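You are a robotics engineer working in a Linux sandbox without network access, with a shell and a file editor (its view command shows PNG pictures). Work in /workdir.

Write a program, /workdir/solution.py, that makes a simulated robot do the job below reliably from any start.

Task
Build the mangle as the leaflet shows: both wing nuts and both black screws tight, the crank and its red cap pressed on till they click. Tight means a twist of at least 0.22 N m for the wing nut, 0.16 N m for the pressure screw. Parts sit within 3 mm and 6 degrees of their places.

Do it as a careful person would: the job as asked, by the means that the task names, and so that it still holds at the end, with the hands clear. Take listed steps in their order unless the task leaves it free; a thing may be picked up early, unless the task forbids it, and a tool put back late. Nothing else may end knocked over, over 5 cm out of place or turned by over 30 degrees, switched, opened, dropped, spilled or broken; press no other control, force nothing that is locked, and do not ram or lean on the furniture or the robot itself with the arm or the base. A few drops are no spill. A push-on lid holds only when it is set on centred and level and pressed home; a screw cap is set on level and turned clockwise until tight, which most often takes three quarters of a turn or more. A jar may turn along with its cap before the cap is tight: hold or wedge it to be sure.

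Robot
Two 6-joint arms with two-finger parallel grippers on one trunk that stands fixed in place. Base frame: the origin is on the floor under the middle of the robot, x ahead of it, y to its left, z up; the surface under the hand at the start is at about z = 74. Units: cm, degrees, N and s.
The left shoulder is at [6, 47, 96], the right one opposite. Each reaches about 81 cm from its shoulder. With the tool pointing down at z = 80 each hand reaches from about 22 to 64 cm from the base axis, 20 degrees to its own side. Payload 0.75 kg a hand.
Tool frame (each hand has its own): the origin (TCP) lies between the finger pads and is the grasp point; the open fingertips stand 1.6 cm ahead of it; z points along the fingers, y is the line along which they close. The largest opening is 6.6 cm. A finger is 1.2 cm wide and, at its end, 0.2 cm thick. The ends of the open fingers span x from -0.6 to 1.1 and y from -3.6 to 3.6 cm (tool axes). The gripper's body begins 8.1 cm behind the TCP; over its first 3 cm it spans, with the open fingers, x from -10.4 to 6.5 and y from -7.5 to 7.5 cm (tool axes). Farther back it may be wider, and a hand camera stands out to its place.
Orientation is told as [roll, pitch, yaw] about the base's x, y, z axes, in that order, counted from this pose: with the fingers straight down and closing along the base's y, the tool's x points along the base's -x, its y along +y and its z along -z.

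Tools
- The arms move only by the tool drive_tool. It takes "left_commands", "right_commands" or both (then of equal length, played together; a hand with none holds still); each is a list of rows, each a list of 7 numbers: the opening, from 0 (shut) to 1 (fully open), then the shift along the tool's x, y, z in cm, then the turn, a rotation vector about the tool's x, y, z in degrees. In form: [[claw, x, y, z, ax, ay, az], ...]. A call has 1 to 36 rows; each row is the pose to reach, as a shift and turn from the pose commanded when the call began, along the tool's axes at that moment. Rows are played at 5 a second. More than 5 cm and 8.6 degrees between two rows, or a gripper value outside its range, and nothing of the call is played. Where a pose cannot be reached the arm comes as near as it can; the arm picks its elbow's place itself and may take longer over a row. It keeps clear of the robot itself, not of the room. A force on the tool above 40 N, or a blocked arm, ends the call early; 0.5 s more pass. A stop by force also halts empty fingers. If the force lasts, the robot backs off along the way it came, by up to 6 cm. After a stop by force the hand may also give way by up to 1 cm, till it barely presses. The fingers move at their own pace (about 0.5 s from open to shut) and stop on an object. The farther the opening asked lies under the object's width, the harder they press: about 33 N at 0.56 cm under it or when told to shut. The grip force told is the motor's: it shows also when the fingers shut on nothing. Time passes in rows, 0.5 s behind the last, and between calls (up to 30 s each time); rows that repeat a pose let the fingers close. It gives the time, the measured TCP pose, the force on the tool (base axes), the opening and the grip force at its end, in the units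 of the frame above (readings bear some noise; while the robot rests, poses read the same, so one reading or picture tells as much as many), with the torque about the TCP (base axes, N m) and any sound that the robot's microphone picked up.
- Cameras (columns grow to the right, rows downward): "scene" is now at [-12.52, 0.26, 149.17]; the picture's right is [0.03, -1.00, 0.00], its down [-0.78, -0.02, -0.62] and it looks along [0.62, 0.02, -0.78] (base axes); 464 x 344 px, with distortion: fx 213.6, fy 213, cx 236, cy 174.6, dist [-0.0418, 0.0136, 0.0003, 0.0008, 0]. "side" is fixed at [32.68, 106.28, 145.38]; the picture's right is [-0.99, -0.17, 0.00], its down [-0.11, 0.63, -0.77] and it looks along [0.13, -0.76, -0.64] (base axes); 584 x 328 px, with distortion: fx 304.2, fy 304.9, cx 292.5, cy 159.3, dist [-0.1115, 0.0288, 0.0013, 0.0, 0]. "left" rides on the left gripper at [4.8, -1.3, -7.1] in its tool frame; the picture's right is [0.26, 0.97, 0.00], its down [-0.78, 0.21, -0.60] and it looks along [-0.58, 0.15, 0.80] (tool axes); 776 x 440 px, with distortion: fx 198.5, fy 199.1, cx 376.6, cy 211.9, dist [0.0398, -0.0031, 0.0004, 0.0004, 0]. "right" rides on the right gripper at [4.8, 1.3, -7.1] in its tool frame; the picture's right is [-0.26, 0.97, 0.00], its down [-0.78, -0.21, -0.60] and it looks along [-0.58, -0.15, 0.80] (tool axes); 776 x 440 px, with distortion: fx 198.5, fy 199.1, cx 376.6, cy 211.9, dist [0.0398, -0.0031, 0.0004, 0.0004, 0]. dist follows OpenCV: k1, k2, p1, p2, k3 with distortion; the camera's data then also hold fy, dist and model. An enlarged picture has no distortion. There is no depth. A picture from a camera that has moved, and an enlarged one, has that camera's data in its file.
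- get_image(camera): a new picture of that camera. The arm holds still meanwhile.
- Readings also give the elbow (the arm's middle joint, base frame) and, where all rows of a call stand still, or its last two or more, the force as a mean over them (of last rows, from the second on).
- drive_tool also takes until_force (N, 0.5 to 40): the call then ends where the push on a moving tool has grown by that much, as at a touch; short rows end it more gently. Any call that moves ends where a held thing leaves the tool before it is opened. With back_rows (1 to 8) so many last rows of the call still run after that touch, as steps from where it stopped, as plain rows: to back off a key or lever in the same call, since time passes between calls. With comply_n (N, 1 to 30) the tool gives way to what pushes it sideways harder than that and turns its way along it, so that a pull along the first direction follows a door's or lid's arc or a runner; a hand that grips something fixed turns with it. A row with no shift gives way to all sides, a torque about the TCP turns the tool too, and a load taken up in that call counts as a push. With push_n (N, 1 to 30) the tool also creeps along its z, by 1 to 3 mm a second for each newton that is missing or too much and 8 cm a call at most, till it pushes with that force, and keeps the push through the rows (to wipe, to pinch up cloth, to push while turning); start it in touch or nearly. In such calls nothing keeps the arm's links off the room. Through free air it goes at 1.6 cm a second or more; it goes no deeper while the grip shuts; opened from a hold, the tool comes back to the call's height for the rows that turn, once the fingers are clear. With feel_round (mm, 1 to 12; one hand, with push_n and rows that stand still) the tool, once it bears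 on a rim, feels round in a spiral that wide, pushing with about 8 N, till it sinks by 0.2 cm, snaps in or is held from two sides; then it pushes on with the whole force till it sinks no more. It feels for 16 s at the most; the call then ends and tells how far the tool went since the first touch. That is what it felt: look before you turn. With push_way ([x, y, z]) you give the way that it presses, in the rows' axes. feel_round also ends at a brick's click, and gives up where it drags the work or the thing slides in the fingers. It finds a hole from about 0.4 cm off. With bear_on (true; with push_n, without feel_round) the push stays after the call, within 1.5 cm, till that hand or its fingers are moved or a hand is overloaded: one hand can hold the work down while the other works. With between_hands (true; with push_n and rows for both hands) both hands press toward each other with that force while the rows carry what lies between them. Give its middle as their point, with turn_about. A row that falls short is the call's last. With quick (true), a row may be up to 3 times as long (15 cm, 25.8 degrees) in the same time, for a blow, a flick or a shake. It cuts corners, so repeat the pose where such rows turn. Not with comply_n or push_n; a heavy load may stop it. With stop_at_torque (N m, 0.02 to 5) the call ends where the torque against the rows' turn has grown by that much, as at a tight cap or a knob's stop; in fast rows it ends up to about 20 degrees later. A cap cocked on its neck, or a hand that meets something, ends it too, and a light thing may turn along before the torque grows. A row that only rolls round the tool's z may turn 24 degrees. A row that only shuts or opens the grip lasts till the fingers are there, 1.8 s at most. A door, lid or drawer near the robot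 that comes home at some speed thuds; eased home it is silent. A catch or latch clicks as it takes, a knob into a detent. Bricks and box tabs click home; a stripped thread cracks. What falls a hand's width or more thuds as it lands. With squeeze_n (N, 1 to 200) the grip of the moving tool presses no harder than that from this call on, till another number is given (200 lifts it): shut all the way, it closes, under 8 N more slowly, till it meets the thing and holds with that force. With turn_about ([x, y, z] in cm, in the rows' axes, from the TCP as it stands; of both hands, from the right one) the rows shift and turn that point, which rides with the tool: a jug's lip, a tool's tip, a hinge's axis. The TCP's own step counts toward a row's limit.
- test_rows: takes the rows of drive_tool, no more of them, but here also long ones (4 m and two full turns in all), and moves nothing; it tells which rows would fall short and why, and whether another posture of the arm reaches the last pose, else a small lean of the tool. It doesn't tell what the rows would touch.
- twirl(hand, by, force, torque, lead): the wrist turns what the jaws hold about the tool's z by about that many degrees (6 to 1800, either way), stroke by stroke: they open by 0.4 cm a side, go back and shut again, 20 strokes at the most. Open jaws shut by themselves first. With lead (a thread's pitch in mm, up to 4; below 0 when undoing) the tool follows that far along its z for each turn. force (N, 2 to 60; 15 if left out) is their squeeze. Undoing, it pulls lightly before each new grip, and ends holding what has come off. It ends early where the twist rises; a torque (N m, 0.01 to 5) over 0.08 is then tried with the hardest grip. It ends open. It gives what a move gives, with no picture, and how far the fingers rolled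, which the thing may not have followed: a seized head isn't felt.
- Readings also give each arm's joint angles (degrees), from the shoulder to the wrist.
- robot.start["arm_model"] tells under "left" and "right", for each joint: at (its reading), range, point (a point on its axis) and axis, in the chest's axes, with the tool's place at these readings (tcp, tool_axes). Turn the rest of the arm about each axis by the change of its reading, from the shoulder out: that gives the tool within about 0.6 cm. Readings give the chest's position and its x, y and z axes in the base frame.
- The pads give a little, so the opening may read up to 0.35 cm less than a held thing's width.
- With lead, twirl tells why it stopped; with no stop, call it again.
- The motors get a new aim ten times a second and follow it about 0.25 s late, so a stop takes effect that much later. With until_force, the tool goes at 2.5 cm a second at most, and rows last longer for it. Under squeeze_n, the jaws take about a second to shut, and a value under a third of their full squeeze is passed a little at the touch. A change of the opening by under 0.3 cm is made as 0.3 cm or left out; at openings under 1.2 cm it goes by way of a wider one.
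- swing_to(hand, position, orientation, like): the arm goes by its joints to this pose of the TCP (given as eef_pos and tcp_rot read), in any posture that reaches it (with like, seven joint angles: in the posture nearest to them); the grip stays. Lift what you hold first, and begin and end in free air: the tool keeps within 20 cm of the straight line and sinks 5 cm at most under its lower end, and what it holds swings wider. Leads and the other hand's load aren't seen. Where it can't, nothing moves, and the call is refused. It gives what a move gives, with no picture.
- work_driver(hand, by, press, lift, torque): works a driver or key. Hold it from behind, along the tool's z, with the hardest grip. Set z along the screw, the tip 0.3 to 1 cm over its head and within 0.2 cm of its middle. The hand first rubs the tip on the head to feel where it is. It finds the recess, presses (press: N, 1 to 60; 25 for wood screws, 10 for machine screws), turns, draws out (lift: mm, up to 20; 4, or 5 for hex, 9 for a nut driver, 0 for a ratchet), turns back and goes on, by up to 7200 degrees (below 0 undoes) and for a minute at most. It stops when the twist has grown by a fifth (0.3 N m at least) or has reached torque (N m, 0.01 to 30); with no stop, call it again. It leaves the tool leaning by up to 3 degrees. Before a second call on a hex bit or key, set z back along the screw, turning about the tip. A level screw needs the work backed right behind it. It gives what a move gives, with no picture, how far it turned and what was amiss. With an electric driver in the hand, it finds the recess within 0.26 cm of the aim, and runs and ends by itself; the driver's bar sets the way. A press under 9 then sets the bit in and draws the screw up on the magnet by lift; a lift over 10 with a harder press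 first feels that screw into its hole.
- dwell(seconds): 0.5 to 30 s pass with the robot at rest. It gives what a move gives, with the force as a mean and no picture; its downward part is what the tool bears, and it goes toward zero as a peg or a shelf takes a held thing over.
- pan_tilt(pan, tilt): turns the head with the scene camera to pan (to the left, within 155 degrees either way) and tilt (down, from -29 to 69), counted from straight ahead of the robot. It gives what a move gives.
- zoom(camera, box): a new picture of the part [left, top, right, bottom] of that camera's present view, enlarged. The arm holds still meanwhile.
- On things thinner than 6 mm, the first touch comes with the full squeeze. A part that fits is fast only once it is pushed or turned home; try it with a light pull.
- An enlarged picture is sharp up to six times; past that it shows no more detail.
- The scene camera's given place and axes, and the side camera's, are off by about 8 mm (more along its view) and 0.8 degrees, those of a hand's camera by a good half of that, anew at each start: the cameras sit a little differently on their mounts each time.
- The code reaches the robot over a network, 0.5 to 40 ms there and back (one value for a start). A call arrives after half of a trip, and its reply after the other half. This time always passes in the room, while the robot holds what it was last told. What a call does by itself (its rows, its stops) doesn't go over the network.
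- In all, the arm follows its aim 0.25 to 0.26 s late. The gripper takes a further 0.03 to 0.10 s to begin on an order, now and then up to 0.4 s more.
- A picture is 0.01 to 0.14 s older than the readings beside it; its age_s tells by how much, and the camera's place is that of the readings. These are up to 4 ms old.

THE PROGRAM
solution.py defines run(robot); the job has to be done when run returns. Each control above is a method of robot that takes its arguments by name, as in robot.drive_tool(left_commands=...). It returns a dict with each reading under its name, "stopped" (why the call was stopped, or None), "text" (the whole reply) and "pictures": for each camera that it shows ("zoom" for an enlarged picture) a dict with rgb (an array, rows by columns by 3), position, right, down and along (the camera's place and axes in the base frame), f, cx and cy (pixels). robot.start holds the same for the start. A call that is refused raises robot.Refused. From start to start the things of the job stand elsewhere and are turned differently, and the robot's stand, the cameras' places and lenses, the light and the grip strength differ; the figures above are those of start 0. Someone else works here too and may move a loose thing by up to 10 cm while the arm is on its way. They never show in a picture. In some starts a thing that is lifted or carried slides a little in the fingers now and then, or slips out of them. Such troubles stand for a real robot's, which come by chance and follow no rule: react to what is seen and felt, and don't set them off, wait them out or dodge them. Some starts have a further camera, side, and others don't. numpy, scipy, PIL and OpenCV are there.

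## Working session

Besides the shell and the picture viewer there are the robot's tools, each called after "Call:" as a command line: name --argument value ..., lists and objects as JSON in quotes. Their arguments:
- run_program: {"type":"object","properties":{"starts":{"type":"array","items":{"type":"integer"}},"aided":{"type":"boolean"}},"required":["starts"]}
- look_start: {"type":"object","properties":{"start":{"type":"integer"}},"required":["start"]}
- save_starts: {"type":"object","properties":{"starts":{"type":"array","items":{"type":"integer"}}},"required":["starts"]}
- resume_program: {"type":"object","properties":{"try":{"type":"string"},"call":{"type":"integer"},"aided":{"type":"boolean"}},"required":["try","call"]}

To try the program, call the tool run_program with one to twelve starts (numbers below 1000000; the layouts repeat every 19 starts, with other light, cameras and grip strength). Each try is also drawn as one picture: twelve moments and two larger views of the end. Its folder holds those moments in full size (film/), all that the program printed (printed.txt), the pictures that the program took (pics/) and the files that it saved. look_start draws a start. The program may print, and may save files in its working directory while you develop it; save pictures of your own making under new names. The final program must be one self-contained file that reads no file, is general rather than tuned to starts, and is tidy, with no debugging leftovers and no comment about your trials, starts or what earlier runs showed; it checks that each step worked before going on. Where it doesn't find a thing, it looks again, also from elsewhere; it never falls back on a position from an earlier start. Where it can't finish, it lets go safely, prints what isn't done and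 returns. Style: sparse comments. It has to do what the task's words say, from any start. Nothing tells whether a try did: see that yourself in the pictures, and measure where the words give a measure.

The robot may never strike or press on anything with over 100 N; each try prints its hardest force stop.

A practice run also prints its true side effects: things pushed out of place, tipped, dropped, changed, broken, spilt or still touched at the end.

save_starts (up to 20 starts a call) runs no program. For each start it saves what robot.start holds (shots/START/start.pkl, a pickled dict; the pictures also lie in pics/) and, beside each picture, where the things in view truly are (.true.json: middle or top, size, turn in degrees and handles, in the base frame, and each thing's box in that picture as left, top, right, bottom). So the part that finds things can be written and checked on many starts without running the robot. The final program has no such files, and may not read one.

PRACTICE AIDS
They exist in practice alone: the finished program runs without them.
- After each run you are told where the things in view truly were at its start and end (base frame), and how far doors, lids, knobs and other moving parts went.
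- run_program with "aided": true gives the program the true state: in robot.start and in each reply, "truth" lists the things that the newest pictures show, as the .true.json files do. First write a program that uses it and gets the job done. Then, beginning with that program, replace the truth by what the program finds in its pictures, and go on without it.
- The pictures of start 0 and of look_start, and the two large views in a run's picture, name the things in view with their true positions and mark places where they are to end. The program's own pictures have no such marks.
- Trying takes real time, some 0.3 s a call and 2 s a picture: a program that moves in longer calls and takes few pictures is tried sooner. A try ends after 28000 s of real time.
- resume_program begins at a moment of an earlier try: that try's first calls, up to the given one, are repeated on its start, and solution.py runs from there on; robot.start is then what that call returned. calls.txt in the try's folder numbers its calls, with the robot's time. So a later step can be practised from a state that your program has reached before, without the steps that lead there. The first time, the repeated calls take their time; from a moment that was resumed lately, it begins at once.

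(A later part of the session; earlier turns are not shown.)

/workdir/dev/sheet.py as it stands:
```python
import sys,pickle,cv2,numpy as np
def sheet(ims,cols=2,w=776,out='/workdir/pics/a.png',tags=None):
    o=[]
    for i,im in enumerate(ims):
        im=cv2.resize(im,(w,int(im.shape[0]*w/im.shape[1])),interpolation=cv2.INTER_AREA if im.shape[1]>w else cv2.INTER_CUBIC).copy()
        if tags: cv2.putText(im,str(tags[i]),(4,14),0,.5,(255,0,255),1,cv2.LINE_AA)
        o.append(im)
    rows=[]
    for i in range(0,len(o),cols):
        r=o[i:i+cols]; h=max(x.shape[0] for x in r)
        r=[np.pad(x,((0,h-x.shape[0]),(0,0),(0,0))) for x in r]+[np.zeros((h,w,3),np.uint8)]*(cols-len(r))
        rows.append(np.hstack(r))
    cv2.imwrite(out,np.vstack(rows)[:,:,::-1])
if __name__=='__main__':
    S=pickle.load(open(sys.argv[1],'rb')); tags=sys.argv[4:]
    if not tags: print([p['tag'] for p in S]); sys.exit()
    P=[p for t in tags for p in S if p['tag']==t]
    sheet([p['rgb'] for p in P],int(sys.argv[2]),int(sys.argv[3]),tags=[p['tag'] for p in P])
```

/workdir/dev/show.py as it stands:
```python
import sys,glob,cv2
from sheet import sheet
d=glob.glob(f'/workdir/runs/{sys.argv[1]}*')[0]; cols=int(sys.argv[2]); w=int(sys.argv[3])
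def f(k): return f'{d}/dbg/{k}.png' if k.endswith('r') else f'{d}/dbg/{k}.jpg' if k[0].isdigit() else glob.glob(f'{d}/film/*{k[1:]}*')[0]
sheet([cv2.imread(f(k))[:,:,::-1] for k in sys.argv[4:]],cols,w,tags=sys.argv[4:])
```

View /workdir/pics/a.png

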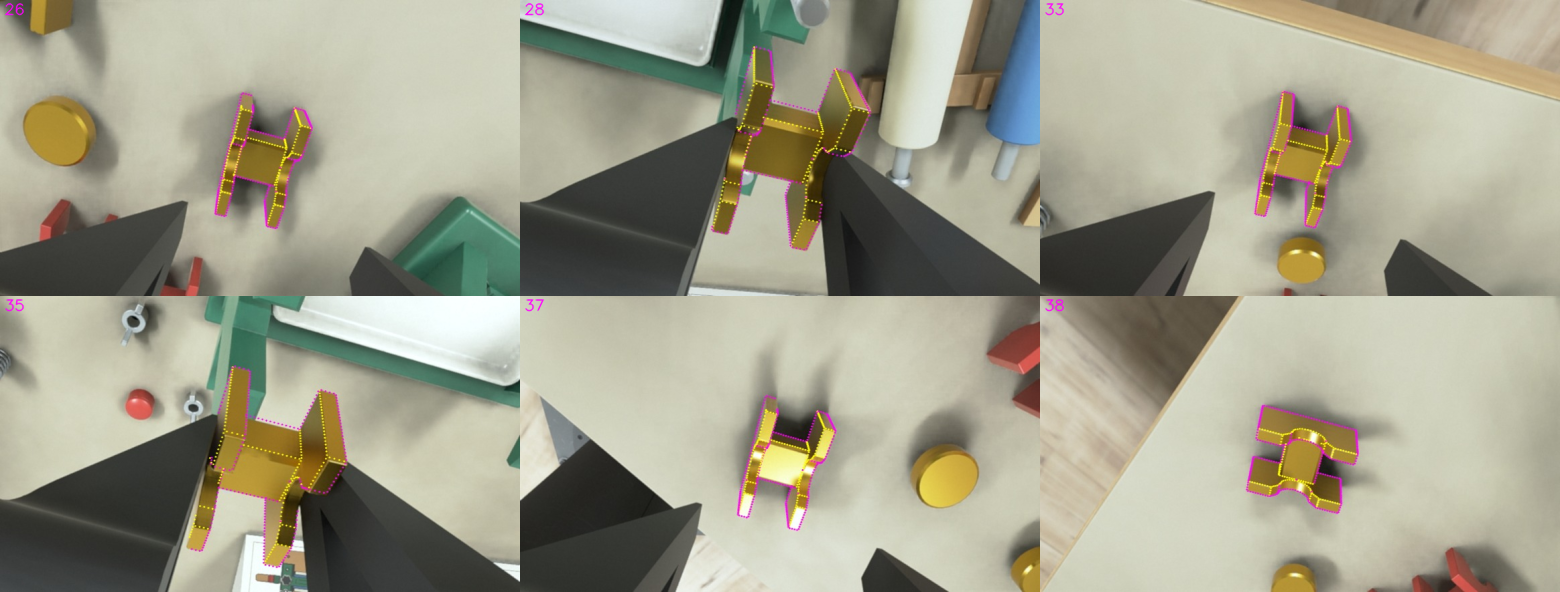

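```bash
cd /workdir/dev; sed -n '/^class View/,/^class Plan/p' vis.py | grep -v '^$'
```

```text
class View:
    """One picture with its lens. Poses of things are given in the camera's frame."""
    def __init__(self, picture, tint=None):
        self.rgb = np.ascontiguousarray(picture['rgb'])
        self.h, self.w = self.rgb.shape[:2]
        self.f = np.array([picture['f'], picture.get('fy', picture['f'])])
        self.c = np.array([picture['cx'], picture['cy']]) - 0.5
        self.dist = np.array(picture.get('dist', [0] * 5), float)
        u, _, vt = np.linalg.svd(np.c_[picture['right'], picture['down'], picture['along']])
        self.told = pose(picture['position'], u @ vt)
        self.smooth = cv2.GaussianBlur(self.rgb.astype(np.float32), (0, 0), 0.7)
        self._bearings, self._likes = {}, {}
        logs = np.log(self.smooth + 8)
        self.chroma, self.light = logs[..., ::2] - logs[..., 1:2], logs.mean(2)
        if tint is not None:
            self.balance(tint)
    def balance(self, tint):
        """Takes the table's colour and brightness in this picture as the measure for all others."""
        chroma, light = self.chroma[::4, ::4], self.light[::4, ::4]
        table = (np.abs(chroma - tint).max(2) < 0.05) & (light > 4.5)
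        enough = table.mean() > 0.04
        self.tint = np.median(chroma[table], axis=0) if enough else np.asarray(tint, np.float32)
        self.level = float(np.percentile(light[table], 60)) if enough else 5.3
    def like(self, colour):
        """For each pixel, from 0 to 1, how well it suits a colour."""
        if colour not in self._likes:
            r, b = np.moveaxis(self.chroma - self.tint, 2, 0)
            light = self.light - self.level
            if colour == 'green':
                m = ramp(-r, 0.14, 0.3) * ramp(-r - 2 * b, -0.05, 0.1)
            elif colour == 'red':
                m = ramp(r + np.minimum(b, 0), 0.2, 0.4)
            elif colour == 'brass':
                m = ramp(-b - 1.2 * r, 0.18, 0.35) * ramp(r, -0.25, -0.15) * ramp(-b, 0.25, 0.4)
            elif colour == 'blue':
                m = ramp(b - r, 0.3, 0.5) * ramp(b, 0.1, 0.2)
            elif colour == 'wood':
                r = r + 0.1 * ramp(self.smooth[..., 0], 225, 250)
                m = ramp(r - b, 0.11, 0.22) * ramp(r - 0.2 * b, 0.04, 0.09) * ramp(-b, 0.01, 0.06)
                m *= (1 - self.like('brass')) * (1 - self.like('red'))
            elif colour == 'plain':
                m = 1 - np.max([self.like(c) for c in ('green', 'red', 'brass', 'blue', 'wood')], axis=0)
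            elif colour == 'white':
                m = ramp(b - r, 0.05, 0.11) * ramp(light, -0.25, -0.05) * self.like('plain')
            elif colour == 'cream':
                m = ramp(light, 0.04, 0.12) * self.like('plain')
            elif colour == 'black':
                m = ramp(-light, 0.45, 0.75) * ramp(b - r, 0.0, 0.08) * self.like('plain')
            elif colour == 'steel':
                m = np.maximum(ramp(b - r, 0.06, 0.13), ramp(-light, 0.8, 1.2))
                m = m * cv2.erode(self.like('plain'), np.ones((3, 3)))
            else:
                m = ramp(-np.hypot(r, b), -0.11, -0.07) * ramp(-np.abs(light + 0.15), -0.5, -0.35)
            self._likes[colour] = m.astype(np.float32)
        return self._likes[colour]
    def project(self, p):
        p = np.atleast_2d(p)
        x = p[:, :2] / np.maximum(p[:, 2:], 0.3)
        if self.dist.any():
            k1, k2, p1, p2 = self.dist[:4]
            r = np.minimum((x ** 2).sum(1), 6.0)
            xy = 2 * x[:, 0] * x[:, 1]
            x = x * (1 + k1 * r + k2 * r * r)[:, None] + np.c_[p1 * xy + p2 * (r + 2 * x[:, 0] ** 2),
                                                               p2 * xy + p1 * (r + 2 * x[:, 1] ** 2)]
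        return x * self.f + self.c
    def rays(self, uv):
        K = np.array([[self.f[0], 0, self.c[0]], [0, self.f[1], self.c[1]], [0, 0, 1]])
        x = cv2.undistortPoints(np.array(uv, float).reshape(-1, 1, 2), K, self.dist)[:, 0]
        return np.c_[x, np.ones(len(x))]
    def inside(self, uv, border=3):
        return (uv >= border).all(-1) & (uv[..., 0] < self.w - border) & (uv[..., 1] < self.h - border)
    def outline(self, shape, T, others=(), limit=900):
        """The edge points of a shape that can be seen: indices, pixels and normals in the picture."""
        eye = inv(T)[:3, 3]
        to_eye = eye - shape.points
        f1, f2 = (to_eye * shape.n1).sum(1) > 0, (to_eye * shape.n2).sum(1) > 0
        i = np.flatnonzero((f1 != f2) | shape.sharp & f1)
        p = apply(T, shape.points[i])
        i = i[self.inside(self.project(p)) & (p[:, 2] > 1)]
        if len(i) > 2 * limit:
            i = i[np.linspace(0, len(i) - 1, 2 * limit).astype(int)]
        i = i[~shape.hides(shape.points[i], eye)]
        for other, P in others:
            back = inv(P)
            i = i[~other.hides(apply(back @ T, shape.points[i]), back[:3, 3], -0.03)]
        p = apply(T, shape.points[i])
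        uv = self.project(p)
        d = self.project(p + 0.01 * shape.along[i] @ T[:3, :3].T) - uv
        size = np.linalg.norm(d, axis=1)
        normal = np.c_[-d[:, 1], d[:, 0]] / np.maximum(size, 1e-9)[:, None]
        out = self.project(p + 0.01 * (shape.n1[i] + shape.n2[i]) @ T[:3, :3].T) - uv
        normal *= np.where((out * normal).sum(1) < 0, -1, 1)[:, None]
        ok = size > 0.0025 * self.f[0] / p[:, 2]
        return i[ok], uv[ok], normal[ok], (f1 != f2)[i[ok]] & ~shape.inner[i[ok]]
    def profiles(self, uv, normal, reach):
        """How much like an edge the picture is at each step along each normal."""
        s = np.arange(-reach - 1, reach + 2, dtype=np.float32)
        line = (uv[:, None] + s[None, :, None] * normal[:, None]).astype(np.float32)
        side = (np.c_[normal[:, 1], -normal[:, 0]][:, None] * 1.2).astype(np.float32)
        a, b, c = (cv2.remap(self.smooth, line + k * side, None, cv2.INTER_LINEAR, borderMode=cv2.BORDER_REPLICATE)
                   for k in (-1, 0, 1))
        mean = (a + b + c) / 3
        level = ndimage.uniform_filter1d(mean.mean(2), 9, axis=1, mode='nearest')[:, 1:-1] + 40
        across = tinted_norm(mean[:, 2:] - mean[:, :-2]) / 2
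        lengthwise = tinted_norm(c - a)[:, 1:-1] / 2.4
        return np.maximum(across - 0.8 * lengthwise, 0) / level
    def suits(self, uv, normal, offset, colour, rim, apart=0.6):
        """How well the colours on the two sides of each edge agree with the shape."""
        factor = np.ones(offset.shape)
        for name in set(colour) - {'', 'cream'}:
            i = np.flatnonzero(colour == name)
            inner, outer = (cv2.remap(self.like(name), (uv[i, None] + (offset[i] + s)[..., None] * normal[i, None])
                                      .astype(np.float32), None, cv2.INTER_LINEAR) for s in (-2.2, 2.2))
            agree = np.where(rim[i, None], inner * (1 - apart * outer), np.minimum(inner, outer))
            floor = 0.5 if name in ('steel', 'white', 'black') else 0.15
            factor[i] = floor + (1 - floor) * agree
        return factor
    def bearings(self, stride):
        """Edge strength for each of twelve directions, at a stride, with an empty border."""
        if stride not in self._bearings:
            image = self.smooth[:self.h // stride * stride, :self.w // stride * stride]
            image = cv2.resize(image, (self.w // stride, self.h // stride), interpolation=cv2.INTER_AREA)
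            grey = image.mean(2, keepdims=True)
            level = cv2.blur(grey, (7, 7)) + 40
            image = np.dstack([grey, 1.22 * (image - grey)])
            gx, gy = (cv2.Sobel(image, cv2.CV_32F, a, 1 - a, scale=0.125) for a in (1, 0))
            xx, xy, yy = (gx * gx).sum(2), (gx * gy).sum(2), (gy * gy).sum(2)
            size = np.sqrt(np.hypot(xx - yy, 2 * xy)) / level
            size = size ** 2 / (size ** 2 + 0.03 ** 2)
            direction = np.arctan2(2 * xy, xx - yy)
            maps = [size * np.maximum(np.cos(direction - k * np.pi / 6), 0) ** 3 for k in range(12)]
            maps = np.array([cv2.GaussianBlur(m.astype(np.float32), (0, 0), 1.0) for m in maps])
            self._bearings[stride] = np.pad(maps, ((0, 0), (1, 1), (1, 1)))
        return self._bearings[stride]
def ramp(x, low, high):
    return np.clip((x - low) / (high - low), 0, 1)
def tinted_norm(d):
    grey = d.mean(-1)
    return np.sqrt(grey ** 2 + 1.5 * ((d - grey[..., None]) ** 2).sum(-1))
def peaks(strength, count=4):
    """Offsets and weights of the strongest maxima in each profile."""
    left, mid, right = strength[:, :-2], strength[:, 1:-1], strength[:, 2:]
    height = np.where((mid > left) & (mid >= right), mid, 0)
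    j = np.argsort(-height, axis=1)[:, :count]
    left, mid, right, height = (np.take_along_axis(a, j, 1) for a in (left, mid, right, height))
    offset = j + 1 - strength.shape[1] // 2 + np.clip(0.5 * (left - right) / (left - 2 * mid + right - 1e-9), -0.5, 0.5)
    return offset, height ** 2 / (height ** 2 + 0.025 ** 2) * (0.5 + 0.5 * height / (height.max(1, keepdims=True) + 1e-6))
def twist(x):
    return pose(x[:3], rot(x[3:]))
def untwist(T):
    return np.r_[T[:3, 3], rotvec(T)]
def pixel_rates(view, T, points, normal):
    """Pixels along each normal for each cm and degree of a step of the body in its own frame."""
    p = apply(T, points)
    uv = view.project(p)
    g = np.stack([((view.project(p + 0.001 * T[:3, k]) - uv) * normal).sum(1) for k in range(3)], 1) / 0.001
    return np.c_[g, np.radians(np.cross(points, g))]
def pull(offset, weight, now, sigma):
    """Where each edge point is drawn to, and how firmly."""
    w = weight * np.exp(-0.5 * ((offset - now[:, None]) / sigma) ** 2)
    total = w.sum(1)
    return (w * offset).sum(1) / (total + 1e-9), total / (total + 0.25)
def spread(*sigmas):
    """The information matrix of independent errors."""
    return np.diag(1.0 / np.array(sigmas, float) ** 2)
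def carry(T):
    """Maps a step in the frame T to the same step in T's parent frame."""
    R, (x, y, z) = T[:3, :3], T[:3, 3]
    A = np.zeros((6, 6))
    A[:3, :3] = A[3:, 3:] = R
    A[:3, 3:] = np.radians(np.array([[0, -z, y], [z, 0, -x], [-y, x, 0]]) @ R)
    return A
class Fit:
    def __init__(self, T, score=0.0, count=0, info=None):
        self.T, self.score, self.count = T, score, count
        self.info = np.zeros((6, 6)) if info is None else info
def refine(view, shape, T, prior, others=(), reaches=(10, 4), anchor=None):
    """Fits a shape's pose to the edges in a picture; prior is the information on steps away from anchor."""
    anchor = T if anchor is None else anchor
    fit = Fit(T)
    for reach in reaches:
        i, uv, normal, rim = view.outline(shape, T, others)
        if len(i) < 12:
            return Fit(T)
        offset, weight = peaks(view.profiles(uv, normal, reach + 2))
        weight = weight * view.suits(uv, normal, offset, shape.colour[i], rim)
        trust = np.where(rim, 1.0, 0.6) * min(1.0, 60 / len(i))
        points = shape.points[i]
        rough = 0.025 * view.f[0] / apply(T, points)[:, 2]
        for sigma in np.geomspace(reach / 2, max(0.8, reach / 7), 7):
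            now = ((view.project(apply(T, points)) - uv) * normal).sum(1)
            target, firm = pull(offset, weight, now, sigma)
            J = pixel_rates(view, T, points, normal)
            w = firm * trust / (max(0.5, 0.5 * sigma) ** 2 + rough ** 2)
            H = J.T @ (J * w[:, None])
            T = T @ twist(np.linalg.solve(H + prior, J.T @ (w * (target - now)) - prior @ untwist(inv(anchor) @ T)))
        now = ((view.project(apply(T, points)) - uv) * normal).sum(1)
        close = (weight * np.exp(-0.5 * ((offset - now[:, None]) / 1.3) ** 2)).max(1)
        fit = Fit(T, float(close @ trust / trust.sum()), len(i), H)
    return fit
def slide(view, shape, T, radius, others=(), keep=1):
    """Tries a shape at every shift in the picture up to radius (pixels); gives the best poses with their scores."""
    i, uv, normal, rim = view.outline(shape, T, others, 250)
    if len(i) < 12:
        return [(0.0, T)]
    stride = max(1, int(radius / 14))
    maps = view.bearings(stride)
    k = np.round(np.arctan2(normal[:, 1], normal[:, 0]) / np.pi * len(maps)).astype(int) % len(maps)
    steps = np.arange(-(int(radius) // stride), int(radius) // stride + 1)
    u = np.clip(np.round((uv[:, 0, None] + 0.5) / stride - 0.5).astype(int) + steps + 1, 0, maps.shape[2] - 1)
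    v = np.clip(np.round((uv[:, 1, None] + 0.5) / stride - 0.5).astype(int) + steps + 1, 0, maps.shape[1] - 1)
    trust = np.where(rim, 1.0, 0.5)
    score = np.tensordot(trust, maps[k[:, None, None], v[:, :, None], u[:, None, :]], 1) / trust.sum()
    score *= 1 - 0.15 * (steps[:, None] ** 2 + steps ** 2) / steps[-1] ** 2
    tops = np.argwhere(score == ndimage.maximum_filter(score, 5))
    tops = tops[np.argsort(-score[tuple(tops.T)])[:keep]]
    middle = np.median(uv, axis=0)
    here = view.rays(middle)[0]
    return [(float(score[a, b]), pose(R=swivel(here, view.rays(middle + stride * steps[[b, a]])[0])) @ T) for a, b in tops]
def paint(mask, pixels):
    hull = cv2.convexHull(np.clip(pixels * 8, -1e6, 1e6).astype(np.int32))
    cv2.fillConvexPoly(mask, hull, 1.0, cv2.LINE_8, 3)
def covered(view, others):
    """The pixels that other shapes take up."""
    mask = np.zeros((view.h, view.w), np.float32)
    for shape, T in others:
        for solid in shape.solids:
            p = apply(T, solid)
            if (p[:, 2] > 0.3).any():
                paint(mask, view.project(p))
    return mask
class Plan:
```

```bash
cd /workdir/dev; ./lg 048_start2 | grep -v "lower\|  settle\|towed\|tow grip\|relaxed" | sed 's/ \[[^]]*\] \(0\.[0-9]*\) \[[^]]*\]/ \1/; s/ fix \[.*\]//; s/miss \[\([^ ]* [^ ]* [^ ]*\)[^]]*\]/miss \1/; s/ settle \[.*//' | cut -c1-110 | sed -n '/saved put_red/,$p' | grep -v "^\[[0-9]* [0-9]*s\] locate 0.[4-9]" | tail -95
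```

```text
[540 728s] holds button 0.45 0.54 <119>
[541 729s]
[542 730s] feed -0.30 [0.04 -0.02 -0.18] 0.2 f [-0.74 -1.05 2.7 ]
[543 731s] feed -0.58 [0.02 0.19 -0.26] 0.7 f [1.36 -0.75 5.9 ]
[544 737s] rubbed [-0.15 0.02 -0.78] 0.1 f [0.48 -0.59 1.5 ]
[550 740s] inspect button 0.52 n 181 off [0.05 0.23 0.03] [-0.39 0.09 -0.08] <121>
[550 740s] === saved put_buttons at call 550
[550 740s] fetch top bar lean 0 height 0.0
[552 747s] spot top bar 0.84 edges 0.83 <122>
[558 753s] take top bar left miss -0.02 -0.02 0.11 opening 2.57
[561 759s] holds top bar 0.63 0.63 <124>
[563 760s] holds top bar 0.61 0.61 <126>
[567 763s]
[568 765s] feed -0.30 [0.08 -0.06 -0.15] 0.2 f [-0.26 -0.91 -1.7 ]
[569 766s] feed -0.55 [0.07 -0.03 -0.17] 0.2 f [-0.54 -3.17 6.2 ]
[570 771s] rubbed [-0.02 -0.11 -0.17] 0.5 f [-0.8 -2.63 2.6 ]
[571 772s] feed -0.57 [0.02 0.02 -0.16] 0.3 f [-2.28 -4.72 -0.4 ]
[572 773s] feed -0.56 [0.01 0.03 -0.17] 0.3 f [0.74 -0.41 7.8 ]
[573 779s] rubbed [-0.1 -0.17 -0.2 ] 0.3 f [-2.02 -3.81 2.9 ]
[574 780s] feed -0.60 [-0.04 0.03 -0.18] 0.3 f [-1.28 -4.22 -0. ]
[575 780s] feed -0.58 [-0.05 0.05 -0.18] 0.4 f [-0.19 -1.51 6.3 ]
[577 781s] holds top bar 0.57 0.58 <128>
[581 784s]
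[582 786s] feed -0.30 [-0.02 0.06 -0.16] 0.4 f [-0.07 -0.12 -4.7 ]
[583 786s] feed -0.56 [-0.04 0.06 -0.25] 0.5 f [0.11 -0.38 4.1 ]
[584 792s] rubbed [-0.03 -0.1 -0.25] 0.7 f [0.83 -2.15 0.5 ]
[585 793s] feed -0.65 [-0.02 0.03 -0.23] 0.6 f [-1.1 -4.48 -1.7 ]
[586 794s] feed -0.63 [-0.02 0.04 -0.23] 0.6 f [-0.03 -2.4 -1.2 ]
[587 795s] feed -0.63 [-0.02 0.04 -0.23] 0.5 f [-0.94 -2.87 -3.1 ]
[588 796s] feed -0.63 [-0.02 0.04 -0.23] 0.5 f [0.02 -0.41 2.6 ]
[589 797s] feed -0.63 [-0.02 0.04 -0.23] 0.5 f [0.43 -0.4 3.2 ]
[590 798s] feed -0.63 [-0.02 0.04 -0.23] 0.5 f [-0.49 -0.46 4.2 ]
[591 803s] rubbed [-0.02 -0.2 -0.3 ] 0.2 f [0.76 -2.28 5.3 ]
[592 804s] feed -0.70 [0.06 -0.04 -0.26] 0.2 f [-1.01 -5.5 0.6 ]
[593 805s] feed -0.66 [0.06 -0.01 -0.27] 0.3 f [1. -3.46 7.3 ]
[595 806s] holds top bar 0.55 0.59 <130>
[598 808s]
[599 809s] feed -0.30 [0.02 0.02 -0.28] 0.2 f [0.47 -0.18 -1.6 ]
[600 810s] feed -0.68 [0.01 0.04 -0.3 ] 0.3 f [1.05 -0.74 9.6 ]
[601 816s] rubbed [-0.01 -0.04 -0.3 ] 0.8 f [0.29 -1.37 4.3 ]
[602 817s] feed -0.70 [-0.01 -0.03 -0.3 ] 0.4 f [-1.09 -3.44 -0.1 ]
[603 818s] feed -0.70 [0.01 0.1 -0.33] 0.7 f [-0.69 -2.28 -0. ]
[604 818s] feed -0.73 [0. 0.1 -0.34] 0.7 f [0.26 2.68 6.5 ]
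[605 824s] rubbed [0.06 -0.27 -0.37] 0.6 f [-0.39 -3.34 5.1 ]
[610 828s] locate 0.39 n 755 <131>
[611 828s] inspect top bar 0.30 n 832 off [0.21 -0.27 0.1 ] [-1.83 -2.8 0.1 ] <132>
[611 828s] === saved put_bar at call 611
[611 828s] shift wing nut by right to [32. -2.] 120 lean 35
[614 836s] spot wing nut 0.35 edges 0.40 <133>
[614 836s] recover wing nut near [49.24 2.93 74. ]
[617 839s] search wing nut 0.40 [49.22 2.9 74. ] [-0. -0. 1.]
[618 839s] search wing nut 0.35 [49.25 2.91 74. ] [0. 0. 1.] <134>
[620 844s] search wing nut 0.60 [49.41 2.88 74. ] [0. -0. 1.]
[621 844s] search wing nut 0.55 [49.39 2.85 74. ] [0. 0. 1.] <135>
[621 844s] shift wing nut by right to [32. -2.] 150 lean 24
[623 850s] spot wing nut 0.37 edges 0.40 <136>
[623 850s] recover wing nut near [49.39 2.85 74. ]
[626 853s] search wing nut 0.39 [49.21 2.91 74. ] [0. -0. 1.]
[627 853s] search wing nut 0.35 [49.23 2.9 74. ] [0. -0. 1.] <137>
[629 858s] search wing nut 0.60 [49.43 2.88 74. ] [0. -0. 1.]
[630 858s] search wing nut 0.56 [49.41 2.84 74. ] [-0. -0. 1.] <138>
[630 858s] shift wing nut by right to [32. -2.] 120 lean 35
[632 864s] spot wing nut 0.35 edges 0.40 <139>
[632 864s] recover wing nut near [49.41 2.84 74. ]
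[635 868s] search wing nut 0.39 [49.22 2.94 74. ] [-0. -0. 1.]
[636 868s] search wing nut 0.35 [49.24 2.94 74. ] [0. 0. 1.] <140>
[638 873s] search wing nut 0.61 [49.41 2.92 74. ] [0. 0. 1.]
[639 873s] search wing nut 0.55 [49.39 2.85 74. ] [-0. -0. 1.] <141>
[639 873s] shift wing nut by right to [32. -2.] 150 lean 24
[641 879s] spot wing nut 0.37 edges 0.40 <142>
[647 885s] take wing nut right miss -0.17 0.01 0.02 opening 3.16
[650 889s] holds wing nut 0.36 0.38 <143>
[654 893s] fetch wing nut lean 0 height 0.0
[657 901s] spot wing nut 0.54 edges 0.44 <144>
[663 907s] take wing nut left miss -0.08 0.08 -0.13 opening 1.5
[666 913s] locate failed 0.28 n 791 <145>
[666 913s] recover frame near [42.3 20.53 74. ]
[669 918s] search frame 0.16 [42.3 20.53 74. ] [-0. 0. 1.]
[671 921s] search frame 0.17 [42.3 20.53 74. ] [-0. 0. 1.]
[687 940s] search frame 0.18 [42.31 20.6 74. ] [0. -0. 1.]
[689 944s] search frame 0.17 [42.31 20.6 74. ] [0. -0. 1.]
[691 949s] search frame 0.20 [42.31 20.6 74. ] [0. -0. 1.]
 hands.py", line 431, in persist
 job.py", line 195, in action
 job.py", line 130, in thread
 job.py", line 91, in sight_in
 hands.py", line 205, in locate
world.Lost: <world.Thing object at 0x7f66fb9cb8c0>
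 harness.py", line 62, in run
 File "solution.py", line 8, in run
 job.py", line 373, in put_nuts
 job.py", line 200, in fit
 hands.py", line 436, in persist
 hands.py", line 479, in recover
world.Trouble: lost the frame
```

```bash
cd /workdir/dev; python show.py 048_start2 3 520 123 124 125 126 132 133; grep -E "<12[2-6]>" ../runs/048_start2/log.txt
```

```text
[552 747s] spot top bar 0.84 edges 0.83 <122>
[561 759s] locate 0.43 n 388 fix [-0.09  0.07  0.02 -0.04 -0.03  0.02] <123>
[561 759s] holds top bar 0.63 [-0.09  0.03  0.04  0.08 -0.67  0.12] 0.63 [-0.1   0.03  0.07  0.12 -0.84  0.16] <124>
[563 760s] locate 0.41 n 380 fix [-0.04 -0.    0.01  0.04 -0.04 -0.  ] <125>
[563 760s] holds top bar 0.61 [-0.14  0.01  0.06  0.06  0.   -0.04] 0.61 [-0.05  0.01  0.07  0.08 -0.27  0.02] <126>
```

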